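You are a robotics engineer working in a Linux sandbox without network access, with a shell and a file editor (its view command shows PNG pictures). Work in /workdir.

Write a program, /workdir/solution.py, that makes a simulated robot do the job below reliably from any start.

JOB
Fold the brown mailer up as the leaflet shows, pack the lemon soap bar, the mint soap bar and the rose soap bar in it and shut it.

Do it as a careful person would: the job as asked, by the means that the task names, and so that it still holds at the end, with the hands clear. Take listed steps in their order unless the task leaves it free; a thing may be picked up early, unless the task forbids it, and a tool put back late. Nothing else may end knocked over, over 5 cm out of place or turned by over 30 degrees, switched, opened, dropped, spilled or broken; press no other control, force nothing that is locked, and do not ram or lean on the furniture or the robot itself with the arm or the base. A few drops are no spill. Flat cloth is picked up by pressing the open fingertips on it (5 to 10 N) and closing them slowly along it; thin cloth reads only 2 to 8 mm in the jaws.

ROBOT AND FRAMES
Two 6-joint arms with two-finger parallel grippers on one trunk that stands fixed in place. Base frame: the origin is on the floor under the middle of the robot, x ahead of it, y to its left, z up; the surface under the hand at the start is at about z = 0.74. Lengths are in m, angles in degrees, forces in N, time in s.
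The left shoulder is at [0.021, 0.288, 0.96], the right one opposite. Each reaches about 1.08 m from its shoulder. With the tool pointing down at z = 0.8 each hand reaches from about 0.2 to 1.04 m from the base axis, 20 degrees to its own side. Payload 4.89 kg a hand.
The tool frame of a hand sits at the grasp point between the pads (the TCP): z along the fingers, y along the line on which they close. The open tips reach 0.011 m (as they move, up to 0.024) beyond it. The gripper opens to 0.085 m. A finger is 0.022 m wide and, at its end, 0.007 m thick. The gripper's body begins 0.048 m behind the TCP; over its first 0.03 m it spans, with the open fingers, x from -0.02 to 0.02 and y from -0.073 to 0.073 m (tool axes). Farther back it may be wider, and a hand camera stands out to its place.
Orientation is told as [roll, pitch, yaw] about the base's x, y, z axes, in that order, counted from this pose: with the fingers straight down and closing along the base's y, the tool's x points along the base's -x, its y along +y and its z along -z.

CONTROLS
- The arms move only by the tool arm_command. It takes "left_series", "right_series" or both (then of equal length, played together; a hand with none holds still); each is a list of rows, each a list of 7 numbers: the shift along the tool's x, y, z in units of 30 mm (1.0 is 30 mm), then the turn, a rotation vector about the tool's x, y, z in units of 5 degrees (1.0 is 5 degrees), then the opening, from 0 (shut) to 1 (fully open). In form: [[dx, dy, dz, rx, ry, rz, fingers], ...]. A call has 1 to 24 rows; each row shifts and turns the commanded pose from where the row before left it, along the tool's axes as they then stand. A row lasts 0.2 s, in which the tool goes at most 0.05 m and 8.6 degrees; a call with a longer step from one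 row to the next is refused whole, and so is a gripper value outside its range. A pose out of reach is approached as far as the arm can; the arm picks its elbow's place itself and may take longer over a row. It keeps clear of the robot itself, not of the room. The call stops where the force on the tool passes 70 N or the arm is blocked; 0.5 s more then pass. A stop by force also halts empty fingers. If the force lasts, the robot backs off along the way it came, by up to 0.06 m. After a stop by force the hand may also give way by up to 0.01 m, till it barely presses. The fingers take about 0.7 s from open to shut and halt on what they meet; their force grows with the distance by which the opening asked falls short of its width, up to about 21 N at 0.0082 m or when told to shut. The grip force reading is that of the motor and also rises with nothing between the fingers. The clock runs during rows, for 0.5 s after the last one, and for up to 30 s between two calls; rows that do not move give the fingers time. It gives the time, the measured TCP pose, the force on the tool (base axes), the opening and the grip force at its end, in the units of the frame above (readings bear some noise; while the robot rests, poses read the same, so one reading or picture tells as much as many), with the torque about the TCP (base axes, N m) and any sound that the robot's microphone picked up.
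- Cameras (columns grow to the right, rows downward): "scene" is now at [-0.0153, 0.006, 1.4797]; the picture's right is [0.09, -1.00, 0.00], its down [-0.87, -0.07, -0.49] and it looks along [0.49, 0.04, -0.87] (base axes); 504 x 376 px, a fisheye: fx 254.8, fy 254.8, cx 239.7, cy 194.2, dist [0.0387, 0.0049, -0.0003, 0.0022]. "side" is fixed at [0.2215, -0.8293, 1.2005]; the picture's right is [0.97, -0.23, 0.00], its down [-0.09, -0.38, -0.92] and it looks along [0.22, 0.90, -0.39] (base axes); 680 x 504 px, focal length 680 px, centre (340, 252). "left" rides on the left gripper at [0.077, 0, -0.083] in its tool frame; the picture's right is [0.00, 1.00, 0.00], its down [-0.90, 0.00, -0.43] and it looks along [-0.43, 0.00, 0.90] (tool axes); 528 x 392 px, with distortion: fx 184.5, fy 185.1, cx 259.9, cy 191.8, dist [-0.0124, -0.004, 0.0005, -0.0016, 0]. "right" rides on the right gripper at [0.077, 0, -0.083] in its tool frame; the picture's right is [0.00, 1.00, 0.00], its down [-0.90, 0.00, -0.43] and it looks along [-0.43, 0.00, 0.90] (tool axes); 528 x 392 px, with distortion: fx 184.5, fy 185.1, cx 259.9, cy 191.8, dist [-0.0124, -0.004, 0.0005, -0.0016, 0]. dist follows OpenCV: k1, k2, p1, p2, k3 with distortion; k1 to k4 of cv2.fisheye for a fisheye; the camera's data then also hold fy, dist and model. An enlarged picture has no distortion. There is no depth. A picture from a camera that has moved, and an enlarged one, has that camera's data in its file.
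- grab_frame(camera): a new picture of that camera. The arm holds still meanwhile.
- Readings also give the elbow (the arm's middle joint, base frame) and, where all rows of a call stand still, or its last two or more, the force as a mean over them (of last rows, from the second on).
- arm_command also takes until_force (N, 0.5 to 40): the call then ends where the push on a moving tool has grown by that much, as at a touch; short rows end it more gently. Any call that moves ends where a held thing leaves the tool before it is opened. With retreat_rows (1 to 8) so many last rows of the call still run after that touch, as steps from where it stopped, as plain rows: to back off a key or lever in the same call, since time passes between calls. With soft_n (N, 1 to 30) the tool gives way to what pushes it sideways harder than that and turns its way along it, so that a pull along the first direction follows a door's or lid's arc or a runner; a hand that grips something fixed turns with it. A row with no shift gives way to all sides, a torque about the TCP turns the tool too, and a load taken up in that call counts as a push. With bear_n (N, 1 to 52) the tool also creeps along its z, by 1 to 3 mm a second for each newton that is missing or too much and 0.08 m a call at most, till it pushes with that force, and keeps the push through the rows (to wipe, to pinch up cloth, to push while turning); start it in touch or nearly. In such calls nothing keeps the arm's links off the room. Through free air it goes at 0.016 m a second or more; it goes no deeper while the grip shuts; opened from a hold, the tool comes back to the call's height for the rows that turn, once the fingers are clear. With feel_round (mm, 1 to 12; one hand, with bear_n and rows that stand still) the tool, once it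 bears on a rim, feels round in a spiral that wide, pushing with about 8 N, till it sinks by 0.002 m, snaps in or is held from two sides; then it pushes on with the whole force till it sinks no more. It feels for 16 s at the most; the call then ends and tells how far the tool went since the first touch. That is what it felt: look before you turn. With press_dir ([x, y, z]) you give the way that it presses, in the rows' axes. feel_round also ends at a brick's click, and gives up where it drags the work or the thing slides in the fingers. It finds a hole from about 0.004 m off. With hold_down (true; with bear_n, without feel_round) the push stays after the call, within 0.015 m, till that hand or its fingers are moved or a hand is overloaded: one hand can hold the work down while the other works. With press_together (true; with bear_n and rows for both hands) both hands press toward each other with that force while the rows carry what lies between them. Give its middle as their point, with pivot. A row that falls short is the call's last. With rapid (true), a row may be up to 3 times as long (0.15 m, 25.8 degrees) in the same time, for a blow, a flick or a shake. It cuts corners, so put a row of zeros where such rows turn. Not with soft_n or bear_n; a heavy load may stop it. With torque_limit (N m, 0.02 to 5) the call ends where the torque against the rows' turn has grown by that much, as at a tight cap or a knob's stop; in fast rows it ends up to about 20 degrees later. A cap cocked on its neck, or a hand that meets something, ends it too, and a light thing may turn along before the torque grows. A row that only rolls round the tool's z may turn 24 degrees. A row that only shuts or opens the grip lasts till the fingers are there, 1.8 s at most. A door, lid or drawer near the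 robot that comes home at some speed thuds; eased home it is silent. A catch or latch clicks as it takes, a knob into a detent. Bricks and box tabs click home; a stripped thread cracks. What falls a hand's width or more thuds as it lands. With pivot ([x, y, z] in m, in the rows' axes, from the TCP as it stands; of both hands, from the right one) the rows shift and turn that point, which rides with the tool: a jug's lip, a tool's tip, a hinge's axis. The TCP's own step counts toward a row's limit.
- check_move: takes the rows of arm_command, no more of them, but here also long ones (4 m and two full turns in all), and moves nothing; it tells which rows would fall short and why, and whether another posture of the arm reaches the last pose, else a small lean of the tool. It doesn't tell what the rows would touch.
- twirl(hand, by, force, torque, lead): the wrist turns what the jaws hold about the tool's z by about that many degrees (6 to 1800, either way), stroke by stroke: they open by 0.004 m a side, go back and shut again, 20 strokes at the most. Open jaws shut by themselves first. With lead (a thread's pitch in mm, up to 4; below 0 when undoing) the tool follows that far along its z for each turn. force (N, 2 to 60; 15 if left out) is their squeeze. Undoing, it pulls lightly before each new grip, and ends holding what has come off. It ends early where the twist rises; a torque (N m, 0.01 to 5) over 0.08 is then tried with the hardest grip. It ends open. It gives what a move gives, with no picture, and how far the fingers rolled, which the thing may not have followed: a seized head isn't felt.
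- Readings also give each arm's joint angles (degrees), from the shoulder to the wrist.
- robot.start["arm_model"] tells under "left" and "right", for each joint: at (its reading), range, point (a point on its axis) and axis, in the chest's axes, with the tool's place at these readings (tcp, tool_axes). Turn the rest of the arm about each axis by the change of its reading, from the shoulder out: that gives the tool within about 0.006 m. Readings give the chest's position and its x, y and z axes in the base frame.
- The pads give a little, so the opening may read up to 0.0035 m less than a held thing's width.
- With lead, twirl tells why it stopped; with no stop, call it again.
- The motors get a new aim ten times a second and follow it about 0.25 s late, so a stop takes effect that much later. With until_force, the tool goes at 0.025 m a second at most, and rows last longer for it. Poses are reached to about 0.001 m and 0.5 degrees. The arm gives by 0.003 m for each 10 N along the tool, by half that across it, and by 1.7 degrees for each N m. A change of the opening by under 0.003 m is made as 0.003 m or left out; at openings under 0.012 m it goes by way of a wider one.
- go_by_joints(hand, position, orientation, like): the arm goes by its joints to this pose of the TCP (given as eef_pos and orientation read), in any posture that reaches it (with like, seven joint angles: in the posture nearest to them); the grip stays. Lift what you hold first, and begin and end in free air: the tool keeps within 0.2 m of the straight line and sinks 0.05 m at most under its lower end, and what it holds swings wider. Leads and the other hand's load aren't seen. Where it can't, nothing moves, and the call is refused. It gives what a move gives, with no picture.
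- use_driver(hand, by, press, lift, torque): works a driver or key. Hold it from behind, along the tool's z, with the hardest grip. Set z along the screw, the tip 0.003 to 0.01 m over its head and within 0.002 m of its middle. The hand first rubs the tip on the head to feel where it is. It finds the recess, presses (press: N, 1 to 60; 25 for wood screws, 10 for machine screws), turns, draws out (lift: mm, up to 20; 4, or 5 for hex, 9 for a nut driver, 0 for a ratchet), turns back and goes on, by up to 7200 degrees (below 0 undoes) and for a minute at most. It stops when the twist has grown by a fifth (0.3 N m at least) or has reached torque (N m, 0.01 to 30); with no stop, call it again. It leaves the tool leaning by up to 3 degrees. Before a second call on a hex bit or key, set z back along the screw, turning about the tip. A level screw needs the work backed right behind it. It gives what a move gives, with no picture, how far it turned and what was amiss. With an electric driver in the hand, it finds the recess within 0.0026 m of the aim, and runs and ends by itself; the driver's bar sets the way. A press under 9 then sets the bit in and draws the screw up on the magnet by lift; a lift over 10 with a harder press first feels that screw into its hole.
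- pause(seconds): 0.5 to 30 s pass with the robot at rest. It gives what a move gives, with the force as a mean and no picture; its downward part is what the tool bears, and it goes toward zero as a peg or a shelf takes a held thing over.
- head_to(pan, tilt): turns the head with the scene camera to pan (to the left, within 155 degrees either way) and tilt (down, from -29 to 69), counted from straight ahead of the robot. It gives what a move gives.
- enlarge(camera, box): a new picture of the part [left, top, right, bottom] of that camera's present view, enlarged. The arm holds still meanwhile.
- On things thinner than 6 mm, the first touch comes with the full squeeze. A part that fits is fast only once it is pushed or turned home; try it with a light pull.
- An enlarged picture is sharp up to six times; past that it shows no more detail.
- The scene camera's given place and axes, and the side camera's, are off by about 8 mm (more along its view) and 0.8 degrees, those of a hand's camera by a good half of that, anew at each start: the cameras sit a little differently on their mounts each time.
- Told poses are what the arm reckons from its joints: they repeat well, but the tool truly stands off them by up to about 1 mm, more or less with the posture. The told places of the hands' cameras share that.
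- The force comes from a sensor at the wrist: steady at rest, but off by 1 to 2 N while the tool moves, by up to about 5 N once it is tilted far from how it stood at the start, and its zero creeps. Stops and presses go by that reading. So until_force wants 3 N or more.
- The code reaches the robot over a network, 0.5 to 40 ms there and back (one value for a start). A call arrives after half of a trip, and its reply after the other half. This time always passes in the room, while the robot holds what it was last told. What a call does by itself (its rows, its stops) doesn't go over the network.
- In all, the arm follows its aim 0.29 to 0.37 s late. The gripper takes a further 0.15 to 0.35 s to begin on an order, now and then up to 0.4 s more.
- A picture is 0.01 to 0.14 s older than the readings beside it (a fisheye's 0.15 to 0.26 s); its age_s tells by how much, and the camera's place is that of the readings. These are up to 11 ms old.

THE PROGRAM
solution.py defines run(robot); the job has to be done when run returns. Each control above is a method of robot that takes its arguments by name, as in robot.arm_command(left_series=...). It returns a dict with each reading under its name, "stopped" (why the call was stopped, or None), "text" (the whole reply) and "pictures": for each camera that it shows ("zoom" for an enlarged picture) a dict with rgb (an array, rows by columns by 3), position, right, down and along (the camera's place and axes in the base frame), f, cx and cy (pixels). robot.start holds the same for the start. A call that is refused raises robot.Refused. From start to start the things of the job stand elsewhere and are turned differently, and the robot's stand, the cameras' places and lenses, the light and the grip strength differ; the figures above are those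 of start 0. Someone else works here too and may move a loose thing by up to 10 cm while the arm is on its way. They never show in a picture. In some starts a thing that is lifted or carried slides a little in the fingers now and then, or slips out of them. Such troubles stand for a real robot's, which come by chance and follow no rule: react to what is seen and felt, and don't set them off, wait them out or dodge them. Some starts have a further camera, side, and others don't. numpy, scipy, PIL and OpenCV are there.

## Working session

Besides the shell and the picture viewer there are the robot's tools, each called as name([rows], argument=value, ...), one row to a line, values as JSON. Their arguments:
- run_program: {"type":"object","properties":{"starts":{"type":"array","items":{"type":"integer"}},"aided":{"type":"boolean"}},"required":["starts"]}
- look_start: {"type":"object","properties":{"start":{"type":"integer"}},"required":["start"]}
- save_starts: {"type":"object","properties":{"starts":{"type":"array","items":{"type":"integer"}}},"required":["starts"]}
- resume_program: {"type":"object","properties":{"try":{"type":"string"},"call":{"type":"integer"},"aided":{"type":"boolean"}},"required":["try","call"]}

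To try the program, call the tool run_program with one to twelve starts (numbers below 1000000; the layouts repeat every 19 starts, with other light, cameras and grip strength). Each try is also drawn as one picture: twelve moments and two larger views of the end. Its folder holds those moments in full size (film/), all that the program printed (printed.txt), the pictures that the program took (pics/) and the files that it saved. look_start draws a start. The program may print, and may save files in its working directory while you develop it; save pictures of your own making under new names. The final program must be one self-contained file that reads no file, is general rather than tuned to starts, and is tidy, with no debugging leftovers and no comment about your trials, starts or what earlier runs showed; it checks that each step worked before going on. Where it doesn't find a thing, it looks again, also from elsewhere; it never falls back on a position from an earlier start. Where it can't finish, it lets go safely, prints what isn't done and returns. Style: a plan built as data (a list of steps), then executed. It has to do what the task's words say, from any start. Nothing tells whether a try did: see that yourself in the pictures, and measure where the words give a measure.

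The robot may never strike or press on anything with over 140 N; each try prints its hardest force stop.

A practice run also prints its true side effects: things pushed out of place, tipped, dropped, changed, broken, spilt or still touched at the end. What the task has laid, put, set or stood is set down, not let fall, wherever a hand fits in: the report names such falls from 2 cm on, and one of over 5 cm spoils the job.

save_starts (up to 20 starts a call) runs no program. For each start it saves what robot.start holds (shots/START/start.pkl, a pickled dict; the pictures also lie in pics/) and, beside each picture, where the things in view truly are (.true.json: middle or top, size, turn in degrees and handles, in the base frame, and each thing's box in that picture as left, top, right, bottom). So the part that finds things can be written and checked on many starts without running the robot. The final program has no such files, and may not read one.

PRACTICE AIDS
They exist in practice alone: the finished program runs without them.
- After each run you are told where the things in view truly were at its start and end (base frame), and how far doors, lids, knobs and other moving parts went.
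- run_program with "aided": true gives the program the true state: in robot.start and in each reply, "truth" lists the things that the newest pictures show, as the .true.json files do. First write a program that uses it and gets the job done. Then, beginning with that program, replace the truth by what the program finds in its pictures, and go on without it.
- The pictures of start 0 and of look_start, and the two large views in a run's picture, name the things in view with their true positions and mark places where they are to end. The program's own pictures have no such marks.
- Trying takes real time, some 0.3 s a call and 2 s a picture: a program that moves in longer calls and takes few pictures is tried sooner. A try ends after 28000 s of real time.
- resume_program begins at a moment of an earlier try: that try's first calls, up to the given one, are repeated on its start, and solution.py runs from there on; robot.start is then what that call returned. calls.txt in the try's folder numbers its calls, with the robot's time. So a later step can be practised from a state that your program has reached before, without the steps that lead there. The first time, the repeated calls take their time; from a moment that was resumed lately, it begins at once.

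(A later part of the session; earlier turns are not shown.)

run_program(starts=[113,108,97,101,102,103], aided=true)

```text
start 113: the program ran to its end; ended at 132 s after 81 calls; force stops 0; side effects: none; picture: runs/079_start113/film.png
truly, at the start (base frame, m): brown mailer middle [0.337, 0.144, 0.741], turned -112.0 degrees; lemon soap bar middle [0.556, 0.312, 0.748], turned -155.0 degrees; brown mailer inside top [0.341, 0.143, 0.743], turned -112.0 degrees; mint soap bar middle [0.525, -0.083, 0.748], turned 61.0 degrees; rose soap bar middle [0.339, -0.131, 0.748], turned -61.0 degrees; red ringed valve middle [0.45, 0.38, 0.774], turned -90.0 degrees; blue button middle [0.52, 0.38, 0.747], turned -90.0 degrees; blue ringed valve middle [0.45, 0.438, 0.774], turned -90.0 degrees; red button middle [0.52, 0.438, 0.747], turned -90.0 degrees; filter housing middle [0.565, -0.353, 0.789], turned -90.0 degrees; brown mailer left inner wall middle [0.411, 0.323, 0.741], turned to -0.0 degrees (shut 90.0, open 0.0); brown mailer left wall top middle [0.398, 0.292, 0.741], turned to -0.0 degrees (shut 90.0, open 0.0); brown mailer left back ear middle [0.455, 0.217, 0.741], turned to 0.0 degrees (shut 90.0, open 0.0); brown mailer left lid wing middle [0.529, 0.179, 0.741], turned to 0.0 degrees (shut 90.0, open 0.0); brown mailer left outer wall middle [0.385, 0.26, 0.741], turned to -0.0 degrees (shut 90.0, open 0.0); spout ring middle [0.367, 0.405, 0.746], turned -90.0 degrees
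truly, at the end (base frame, m): brown mailer middle [0.352, 0.054, 0.742], turned -100.0 degrees; lemon soap bar middle [0.556, 0.312, 0.748], turned -155.0 degrees; brown mailer inside top [0.356, 0.054, 0.743], turned -100.0 degrees; mint soap bar middle [0.572, -0.13, 0.748], turned 60.0 degrees; rose soap bar middle [0.421, -0.189, 0.748], turned -60.0 degrees; filter housing middle [0.385, -0.353, 0.789], turned -90.0 degrees; filter housing middle [0.475, -0.353, 0.789], turned -90.0 degrees; red ringed valve middle [0.45, 0.38, 0.774], turned -90.0 degrees; carbon cartridge middle [0.4, -0.435, 0.783], turned -90.0 degrees; mineral cartridge middle [0.48, -0.435, 0.783], turned -90.0 degrees; filter housing middle [0.565, -0.353, 0.789], turned -90.0 degrees; blue ringed valve middle [0.45, 0.438, 0.774], turned -90.0 degrees; brown mailer left inner wall middle [0.386, 0.245, 0.742], turned to -0.0 degrees (shut 90.0, open 0.0); spout ring middle [0.367, 0.405, 0.746], turned -90.0 degrees; blue button middle [0.52, 0.38, 0.747], turned -90.0 degrees; brown mailer left wall top middle [0.38, 0.212, 0.742], turned to -0.0 degrees (shut 90.0, open 0.0)
truly, parts that move: brown mailer left inner wall turns from 90 (shut) to 0 (open) degrees: -0 at the start, -0 to -0 on the way, -0 at the end; brown mailer left wall top turns from 90 (shut) to 0 (open) degrees: -0 at the start, -0 to -0 on the way, -0 at the end; brown mailer left back ear turns from 90 (shut) to 0 (open) degrees: 0 at the start, 0 to 0 on the way, 0 at the end; brown mailer left lid wing turns from 90 (shut) to 0 (open) degrees: 0 at the start, 0 to 0 on the way, 0 at the end; brown mailer left outer wall turns from 90 (shut) to 0 (open) degrees: -0 at the start, -0 to -0 on the way, 0 at the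 end; brown mailer back wall turns from 90 (shut) to 0 (open) degrees: -0 at the start, -0 to -0 on the way, -0 at the end; brown mailer lid turns from 90 (shut) to 0 (open) degrees: -0 at the start, -0 to -0 on the way, -0 at the end; brown mailer right back ear turns from 90 (shut) to 0 (open) degrees: 0 at the start, 0 to 0 on the way, 0 at the end

start 108: the program ran to its end; ended at 191 s after 105 calls; force stops 0; side effects: none; picture: runs/079_start108/film.png
truly, at the start (base frame, m): brown mailer middle [0.41, 0.016, 0.741], turned 26.0 degrees; lemon soap bar middle [0.557, 0.284, 0.748], turned 140.0 degrees; brown mailer inside top [0.408, 0.019, 0.743], turned 26.0 degrees; mint soap bar middle [0.576, -0.168, 0.748], turned 154.0 degrees; rose soap bar middle [0.377, -0.225, 0.748], turned -70.0 degrees; filter housing middle [0.565, -0.353, 0.789], turned -90.0 degrees; soap parcel leaflet middle [0.738, 0.105, 0.873], turned -85.0 degrees; filter housing middle [0.475, -0.353, 0.789], turned -90.0 degrees; blue button middle [0.52, 0.38, 0.747], turned -90.0 degrees; red button middle [0.52, 0.438, 0.747], turned -90.0 degrees; silt cartridge middle [0.56, -0.435, 0.783], turned -90.0 degrees; filter housing middle [0.385, -0.353, 0.789], turned -90.0 degrees; mineral cartridge middle [0.48, -0.435, 0.783], turned -90.0 degrees; red ringed valve middle [0.45, 0.38, 0.774], turned -90.0 degrees; blue ringed valve middle [0.45, 0.438, 0.774], turned -90.0 degrees; mixer tap leaflet middle [0.734, 0.63, 0.873], turned -90.0 degrees
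truly, at the end (base frame, m): brown mailer middle [0.341, 0.01, 0.742], turned -90.0 degrees; lemon soap bar middle [0.56, 0.286, 0.748], turned 144.0 degrees; brown mailer inside top [0.345, 0.01, 0.743], turned -90.0 degrees; mint soap bar middle [0.576, -0.168, 0.748], turned 154.0 degrees; rose soap bar middle [0.48, -0.22, 0.748], turned -68.0 degrees; filter housing middle [0.385, -0.353, 0.789], turned -90.0 degrees; filter housing middle [0.475, -0.353, 0.789], turned -90.0 degrees; carbon cartridge middle [0.4, -0.435, 0.783], turned -90.0 degrees; red ringed valve middle [0.45, 0.38, 0.774], turned -90.0 degrees; mineral cartridge middle [0.48, -0.435, 0.783], turned -90.0 degrees; filter housing middle [0.565, -0.353, 0.789], turned -90.0 degrees; blue ringed valve middle [0.45, 0.438, 0.774], turned -90.0 degrees; spout ring middle [0.367, 0.405, 0.746], turned -90.0 degrees; blue button middle [0.52, 0.38, 0.747], turned -90.0 degrees; silt cartridge middle [0.56, -0.435, 0.783], turned -90.0 degrees; brown mailer left inner wall middle [0.34, 0.204, 0.742], turned to -0.0 degrees (shut 90.0, open 0.0)
truly, parts that move: brown mailer right lid wing turns from 90 (shut) to 0 (open) degrees: 0 at the start, -0.1 to 0.1 on the way, 0.1 at the end; brown mailer back wall turns from 90 (shut) to 0 (open) degrees: -0 at the start, -0 to -0 on the way, -0 at the end; brown mailer left back ear turns from 90 (shut) to 0 (open) degrees: 0 at the start, 0 to 0.1 on the way, 0.1 at the end; brown mailer lid turns from 90 (shut) to 0 (open) degrees: -0 at the start, -0 to 0.1 on the way, -0 at the end; brown mailer left outer wall turns from 90 (shut) to 0 (open) degrees: -0 at the start, -0 to -0 on the way, 0 at the end; brown mailer right back ear turns from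 90 (shut) to 0 (open) degrees: 0 at the start, 0 to 0.1 on the way, 0.1 at the end; brown mailer front wall turns from 90 (shut) to 0 (open) degrees: 0 at the start, 0 to 0.1 on the way, 0 at the end; brown mailer right outer wall turns from 90 (shut) to 0 (open) degrees: -0 at the start, -0 to -0 on the way, 0 at the end

start 97: the program ran to its end; ended at 64 s after 43 calls; force stops 0; side effects: none; picture: runs/079_start97/film.png
truly, at the start (base frame, m): brown mailer middle [0.354, -0.003, 0.741], turned -71.0 degrees; lemon soap bar middle [0.534, 0.222, 0.748], turned 70.0 degrees; brown mailer inside top [0.358, -0.001, 0.743], turned -71.0 degrees; mint soap bar middle [0.685, -0.244, 0.748], turned -63.0 degrees; rose soap bar middle [0.548, -0.201, 0.748], turned -34.0 degrees; soap parcel leaflet middle [0.753, 0.05, 0.873], turned -88.0 degrees; blue button middle [0.52, 0.28, 0.747], turned -90.0 degrees; brown mailer tuck flap middle [0.583, 0.076, 0.741], turned to -0.0 degrees (shut 90.0, open 0.0); brown mailer left lid wing middle [0.475, 0.15, 0.741], turned to 0.0 degrees (shut 90.0, open 0.0); filter housing middle [0.565, -0.453, 0.789], turned -90.0 degrees; red ringed valve middle [0.45, 0.28, 0.774], turned -90.0 degrees; filter housing middle [0.475, -0.453, 0.789], turned -90.0 degrees; red button middle [0.52, 0.338, 0.747], turned -90.0 degrees; brown mailer lid middle [0.509, 0.051, 0.741], turned to -0.0 degrees (shut 90.0, open 0.0); blue ringed valve middle [0.45, 0.338, 0.774], turned -90.0 degrees; filter housing middle [0.385, -0.453, 0.789], turned -90.0 degrees
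truly, at the end (base frame, m): brown mailer middle [0.341, 0.003, 0.742], turned -88.0 degrees; lemon soap bar middle [0.534, 0.222, 0.748], turned 70.0 degrees; brown mailer inside top [0.345, 0.003, 0.743], turned -88.0 degrees; mint soap bar middle [0.685, -0.244, 0.748], turned -63.0 degrees; rose soap bar middle [0.548, -0.201, 0.748], turned -34.0 degrees; blue ringed valve middle [0.45, 0.338, 0.774], turned -90.0 degrees; red ringed valve middle [0.45, 0.28, 0.774], turned -90.0 degrees; filter housing middle [0.385, -0.453, 0.789], turned -90.0 degrees; filter housing middle [0.475, -0.453, 0.789], turned -90.0 degrees; spout ring middle [0.367, 0.305, 0.746], turned -90.0 degrees; valve collar middle [0.355, 0.385, 0.754], turned -90.0 degrees; red button middle [0.52, 0.338, 0.747], turned -90.0 degrees; blue button middle [0.52, 0.28, 0.747], turned -90.0 degrees; valve collar middle [0.355, 0.46, 0.754], turned -90.0 degrees; filter housing middle [0.565, -0.453, 0.789], turned -90.0 degrees; brown mailer right inner wall middle [0.348, -0.191, 0.742], turned to -0.0 degrees (shut 90.0, open 0.0)
truly, parts that move: brown mailer tuck flap turns from 90 (shut) to 0 (open) degrees: -0 at the start, -0 to 0.1 on the way, 0.1 at the end; brown mailer left lid wing turns from 90 (shut) to 0 (open) degrees: 0 at the start, 0 to 0 on the way, -0 at the end; brown mailer lid turns from 90 (shut) to 0 (open) degrees: -0 at the start, -0 to -0 on the way, 0 at the end; brown mailer right inner wall turns from 90 (shut) to 0 (open) degrees: -0 at the start, -0 to -0 on the way, -0 at the end; brown mailer back wall turns from 90 (shut) to 0 (open) degrees: -0 at the start, -0 to -0 on the way, -0 at the end; brown mailer right back ear turns from 90 (shut) to 0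 (open) degrees: 0 at the start, 0 to 0 on the way, 0 at the end; brown mailer right outer wall turns from 90 (shut) to 0 (open) degrees: -0 at the start, -0 to -0 on the way, 0 at the end; brown mailer left back ear turns from 90 (shut) to 0 (open) degrees: 0 at the start, 0 to 0.1 on the way, 0.1 at the end

start 101: the program ran to its end; ended at 63 s after 43 calls; force stops 0; side effects: none; picture: runs/079_start101/film.png
truly, at the start (base frame, m): brown mailer middle [0.309, -0.052, 0.741], turned -78.0 degrees; lemon soap bar middle [0.509, 0.186, 0.748], turned 135.0 degrees; brown mailer inside top [0.313, -0.051, 0.743], turned -78.0 degrees; mint soap bar middle [0.564, -0.347, 0.748], turned -62.0 degrees; rose soap bar middle [0.513, -0.198, 0.748], turned -113.0 degrees; filter housing middle [0.565, -0.453, 0.789], turned -90.0 degrees; filter housing middle [0.475, -0.453, 0.789], turned -90.0 degrees; silt cartridge middle [0.56, -0.535, 0.783], turned -90.0 degrees; mineral cartridge middle [0.48, -0.535, 0.783], turned -90.0 degrees; blue button middle [0.52, 0.28, 0.747], turned -90.0 degrees; filter housing middle [0.385, -0.453, 0.789], turned -90.0 degrees; red button middle [0.52, 0.338, 0.747], turned -90.0 degrees; red ringed valve middle [0.45, 0.28, 0.774], turned -90.0 degrees; carbon cartridge middle [0.4, -0.535, 0.783], turned -90.0 degrees; blue ringed valve middle [0.45, 0.338, 0.774], turned -90.0 degrees; brown mailer tuck flap middle [0.546, 0.0, 0.741], turned to -0.0 degrees (shut 90.0, open 0.0)
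truly, at the end (base frame, m): brown mailer middle [0.339, -0.016, 0.741], turned -88.0 degrees; lemon soap bar middle [0.509, 0.186, 0.748], turned 135.0 degrees; brown mailer inside top [0.343, -0.016, 0.743], turned -88.0 degrees; mint soap bar middle [0.564, -0.347, 0.748], turned -62.0 degrees; rose soap bar middle [0.513, -0.198, 0.748], turned -113.0 degrees; blue ringed valve middle [0.45, 0.338, 0.774], turned -90.0 degrees; red ringed valve middle [0.45, 0.28, 0.774], turned -90.0 degrees; filter housing middle [0.385, -0.453, 0.789], turned -90.0 degrees; filter housing middle [0.475, -0.453, 0.789], turned -90.0 degrees; spout ring middle [0.367, 0.305, 0.746], turned -90.0 degrees; valve collar middle [0.355, 0.385, 0.754], turned -90.0 degrees; red button middle [0.52, 0.338, 0.747], turned -90.0 degrees; blue button middle [0.52, 0.28, 0.747], turned -90.0 degrees; valve collar middle [0.355, 0.46, 0.754], turned -90.0 degrees; filter housing middle [0.565, -0.453, 0.789], turned -90.0 degrees; brown mailer right inner wall middle [0.345, -0.21, 0.742], turned to -0.0 degrees (shut 90.0, open 0.0)
truly, parts that move: brown mailer tuck flap turns from 90 (shut) to 0 (open) degrees: -0 at the start, -0 to -0 on the way, 0 at the end; brown mailer right inner wall turns from 90 (shut) to 0 (open) degrees: -0 at the start, -0 to -0 on the way, -0 at the end; brown mailer back wall turns from 90 (shut) to 0 (open) degrees: -0 at the start, -0 to -0 on the way, 0 at the end; brown mailer left back ear turns from 90 (shut) to 0 (open) degrees: 0 at the start, 0 to 0 on the way, 0 at the end; brown mailer lid turns from 90 (shut) to 0 (open) degrees: -0 at the start, -0 to -0 on the way, -0 at the end; brown mailer right back ear turns from 90 (shut) to 0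 (open) degrees: 0 at the start, 0 to 0 on the way, 0 at the end; brown mailer left outer wall turns from 90 (shut) to 0 (open) degrees: -0 at the start, -0 to -0 on the way, -0 at the end; brown mailer front wall turns from 90 (shut) to 0 (open) degrees: 0 at the start, 0 to 0 on the way, 0 at the end

start 102: the program ran to its end; ended at 63 s after 43 calls; force stops 0; side effects: none; picture: runs/079_start102/film.png
truly, at the start (base frame, m): brown mailer middle [0.367, -0.056, 0.741], turned -85.0 degrees; lemon soap bar middle [0.651, 0.232, 0.748], turned -114.0 degrees; brown mailer inside top [0.371, -0.056, 0.743], turned -85.0 degrees; mint soap bar middle [0.606, -0.25, 0.748], turned 68.0 degrees; rose soap bar middle [0.659, -0.151, 0.748], turned -148.0 degrees; filter housing middle [0.615, -0.403, 0.789], turned -90.0 degrees; silt cartridge middle [0.61, -0.485, 0.783], turned -90.0 degrees; filter housing middle [0.525, -0.403, 0.789], turned -90.0 degrees; mineral cartridge middle [0.53, -0.485, 0.783], turned -90.0 degrees; red ringed valve middle [0.5, 0.33, 0.774], turned -90.0 degrees; brown mailer left lid wing middle [0.522, 0.062, 0.741], turned to 0.0 degrees (shut 90.0, open 0.0); blue button middle [0.57, 0.33, 0.747], turned -90.0 degrees; brown mailer left back ear middle [0.439, 0.063, 0.741], turned to 0.0 degrees (shut 90.0, open 0.0); filter housing middle [0.435, -0.403, 0.789], turned -90.0 degrees; carbon cartridge middle [0.45, -0.485, 0.783], turned -90.0 degrees; blue ringed valve middle [0.5, 0.388, 0.774], turned -90.0 degrees
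truly, at the end (base frame, m): brown mailer middle [0.394, -0.04, 0.742], turned -85.0 degrees; lemon soap bar middle [0.651, 0.232, 0.748], turned -114.0 degrees; brown mailer inside top [0.398, -0.039, 0.743], turned -85.0 degrees; mint soap bar middle [0.606, -0.25, 0.748], turned 68.0 degrees; rose soap bar middle [0.659, -0.151, 0.748], turned -148.0 degrees; filter housing middle [0.435, -0.403, 0.789], turned -90.0 degrees; filter housing middle [0.525, -0.403, 0.789], turned -90.0 degrees; red ringed valve middle [0.5, 0.33, 0.774], turned -90.0 degrees; spout ring middle [0.417, 0.355, 0.746], turned -90.0 degrees; blue ringed valve middle [0.5, 0.388, 0.774], turned -90.0 degrees; valve collar middle [0.405, 0.435, 0.754], turned -90.0 degrees; brown mailer right inner wall middle [0.412, -0.233, 0.742], turned to -0.0 degrees (shut 90.0, open 0.0); carbon cartridge middle [0.45, -0.485, 0.783], turned -90.0 degrees; brown mailer right wall top middle [0.409, -0.199, 0.742], turned to -0.0 degrees (shut 90.0, open 0.0); blue button middle [0.57, 0.33, 0.747], turned -90.0 degrees; mineral cartridge middle [0.53, -0.485, 0.783], turned -90.0 degrees
truly, parts that move: brown mailer left lid wing turns from 90 (shut) to 0 (open) degrees: 0 at the start, 0 to 0 on the way, -0 at the end; brown mailer left back ear turns from 90 (shut) to 0 (open) degrees: 0 at the start, 0 to 0 on the way, 0 at the end; brown mailer right inner wall turns from 90 (shut) to 0 (open) degrees: -0 at the start, -0 to -0 on the way, -0 at the end; brown mailer right wall top turns from 90 (shut) to 0 (open) degrees: -0 at the start, -0 to -0 on the way, -0 at the end; brown mailer right outer wall turns from 90 (shut) to 0 (open) degrees: -0 at the start, -0 to -0 on the way, 0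 at the end; brown mailer back wall turns from 90 (shut) to 0 (open) degrees: -0 at the start, -0 to -0 on the way, -0 at the end; brown mailer right back ear turns from 90 (shut) to 0 (open) degrees: 0 at the start, 0 to 0 on the way, 0 at the end; brown mailer lid turns from 90 (shut) to 0 (open) degrees: -0 at the start, -0 to -0 on the way, -0 at the end

start 103: the program ran to its end; ended at 66 s after 43 calls; force stops 0; side effects: none; picture: runs/079_start103/film.png
truly, at the start (base frame, m): brown mailer middle [0.479, 0.046, 0.741], turned -100.0 degrees; lemon soap bar middle [0.625, 0.222, 0.748], turned 118.0 degrees; brown mailer inside top [0.483, 0.045, 0.743], turned -100.0 degrees; mint soap bar middle [0.617, -0.168, 0.748], turned 23.0 degrees; rose soap bar middle [0.715, -0.137, 0.748], turned -175.0 degrees; filter housing middle [0.625, -0.303, 0.789], turned -90.0 degrees; mineral cartridge middle [0.63, -0.385, 0.783], turned -90.0 degrees; filter housing middle [0.715, -0.303, 0.789], turned -90.0 degrees; filter housing middle [0.535, -0.303, 0.789], turned -90.0 degrees; carbon cartridge middle [0.55, -0.385, 0.783], turned -90.0 degrees; silt cartridge middle [0.71, -0.385, 0.783], turned -90.0 degrees; brown mailer left wall top middle [0.507, 0.203, 0.741], turned to -0.0 degrees (shut 90.0, open 0.0); brown mailer left inner wall middle [0.513, 0.236, 0.741], turned to -0.0 degrees (shut 90.0, open 0.0); brown mailer left outer wall middle [0.501, 0.169, 0.741], turned to -0.0 degrees (shut 90.0, open 0.0); brown mailer left back ear middle [0.579, 0.142, 0.741], turned to 0.0 degrees (shut 90.0, open 0.0); brown mailer left front ear middle [0.418, 0.171, 0.741], turned to -0.0 degrees (shut 90.0, open 0.0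)
truly, at the end (base frame, m): brown mailer middle [0.479, 0.075, 0.742], turned -95.0 degrees; lemon soap bar middle [0.625, 0.222, 0.748], turned 118.0 degrees; brown mailer inside top [0.483, 0.075, 0.743], turned -95.0 degrees; mint soap bar middle [0.617, -0.168, 0.748], turned 23.0 degrees; rose soap bar middle [0.715, -0.137, 0.748], turned -175.0 degrees; filter housing middle [0.535, -0.303, 0.789], turned -90.0 degrees; carbon cartridge middle [0.55, -0.385, 0.783], turned -90.0 degrees; brown mailer left inner wall middle [0.495, 0.268, 0.742], turned to 0.0 degrees (shut 90.0, open 0.0); brown mailer left wall top middle [0.492, 0.235, 0.742], turned to 0.0 degrees (shut 90.0, open 0.0); brown mailer left front ear middle [0.407, 0.194, 0.742], turned to 0.0 degrees (shut 90.0, open 0.0); brown mailer left outer wall middle [0.489, 0.2, 0.742], turned to 0.0 degrees (shut 90.0, open 0.0); filter housing middle [0.625, -0.303, 0.789], turned -90.0 degrees; spout ring middle [0.517, 0.455, 0.746], turned -90.0 degrees; housing seal middle [0.483, -0.502, 0.755], turned -90.0 degrees; mineral cartridge middle [0.63, -0.385, 0.783], turned -90.0 degrees; red ringed valve middle [0.6, 0.43, 0.774], turned -90.0 degrees
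truly, parts that move: brown mailer left wall top turns from 90 (shut) to 0 (open) degrees: -0 at the start, -0 to -0 on the way, 0 at the end; brown mailer left inner wall turns from 90 (shut) to 0 (open) degrees: -0 at the start, -0 to -0 on the way, 0 at the end; brown mailer left outer wall turns from 90 (shut) to 0 (open) degrees: -0 at the start, -0 to -0 on the way, 0 at the end; brown mailer left back ear turns from 90 (shut) to 0 (open) degrees: 0 at the start, 0 to 0 on the way, 0 at the end; brown mailer left front ear turns from 90 (shut) to 0 (open) degrees: -0 at the start, -0 to -0 on the way, 0 at the end; brown mailer right inner wall turns from 90 (shut) to 0 (open) degrees: -0 at the start, -0 to 0.1 on the way, 0.1 at the end; brown mailer back wall turns from 90 (shut) to 0 (open) degrees: -0 at the start, -0 to -0 on the way, -0 at the end; brown mailer lid turns from 90 (shut) to 0 (open) degrees: -0 at the start, -0 to -0 on the way, -0 at the end
```

```bash
cd /workdir && dev/build final && wc solution.py && rm -rf /tmp/src_080 && cp -r src /tmp/src_080
```

```text
 1466  9576 72653 solution.py
```

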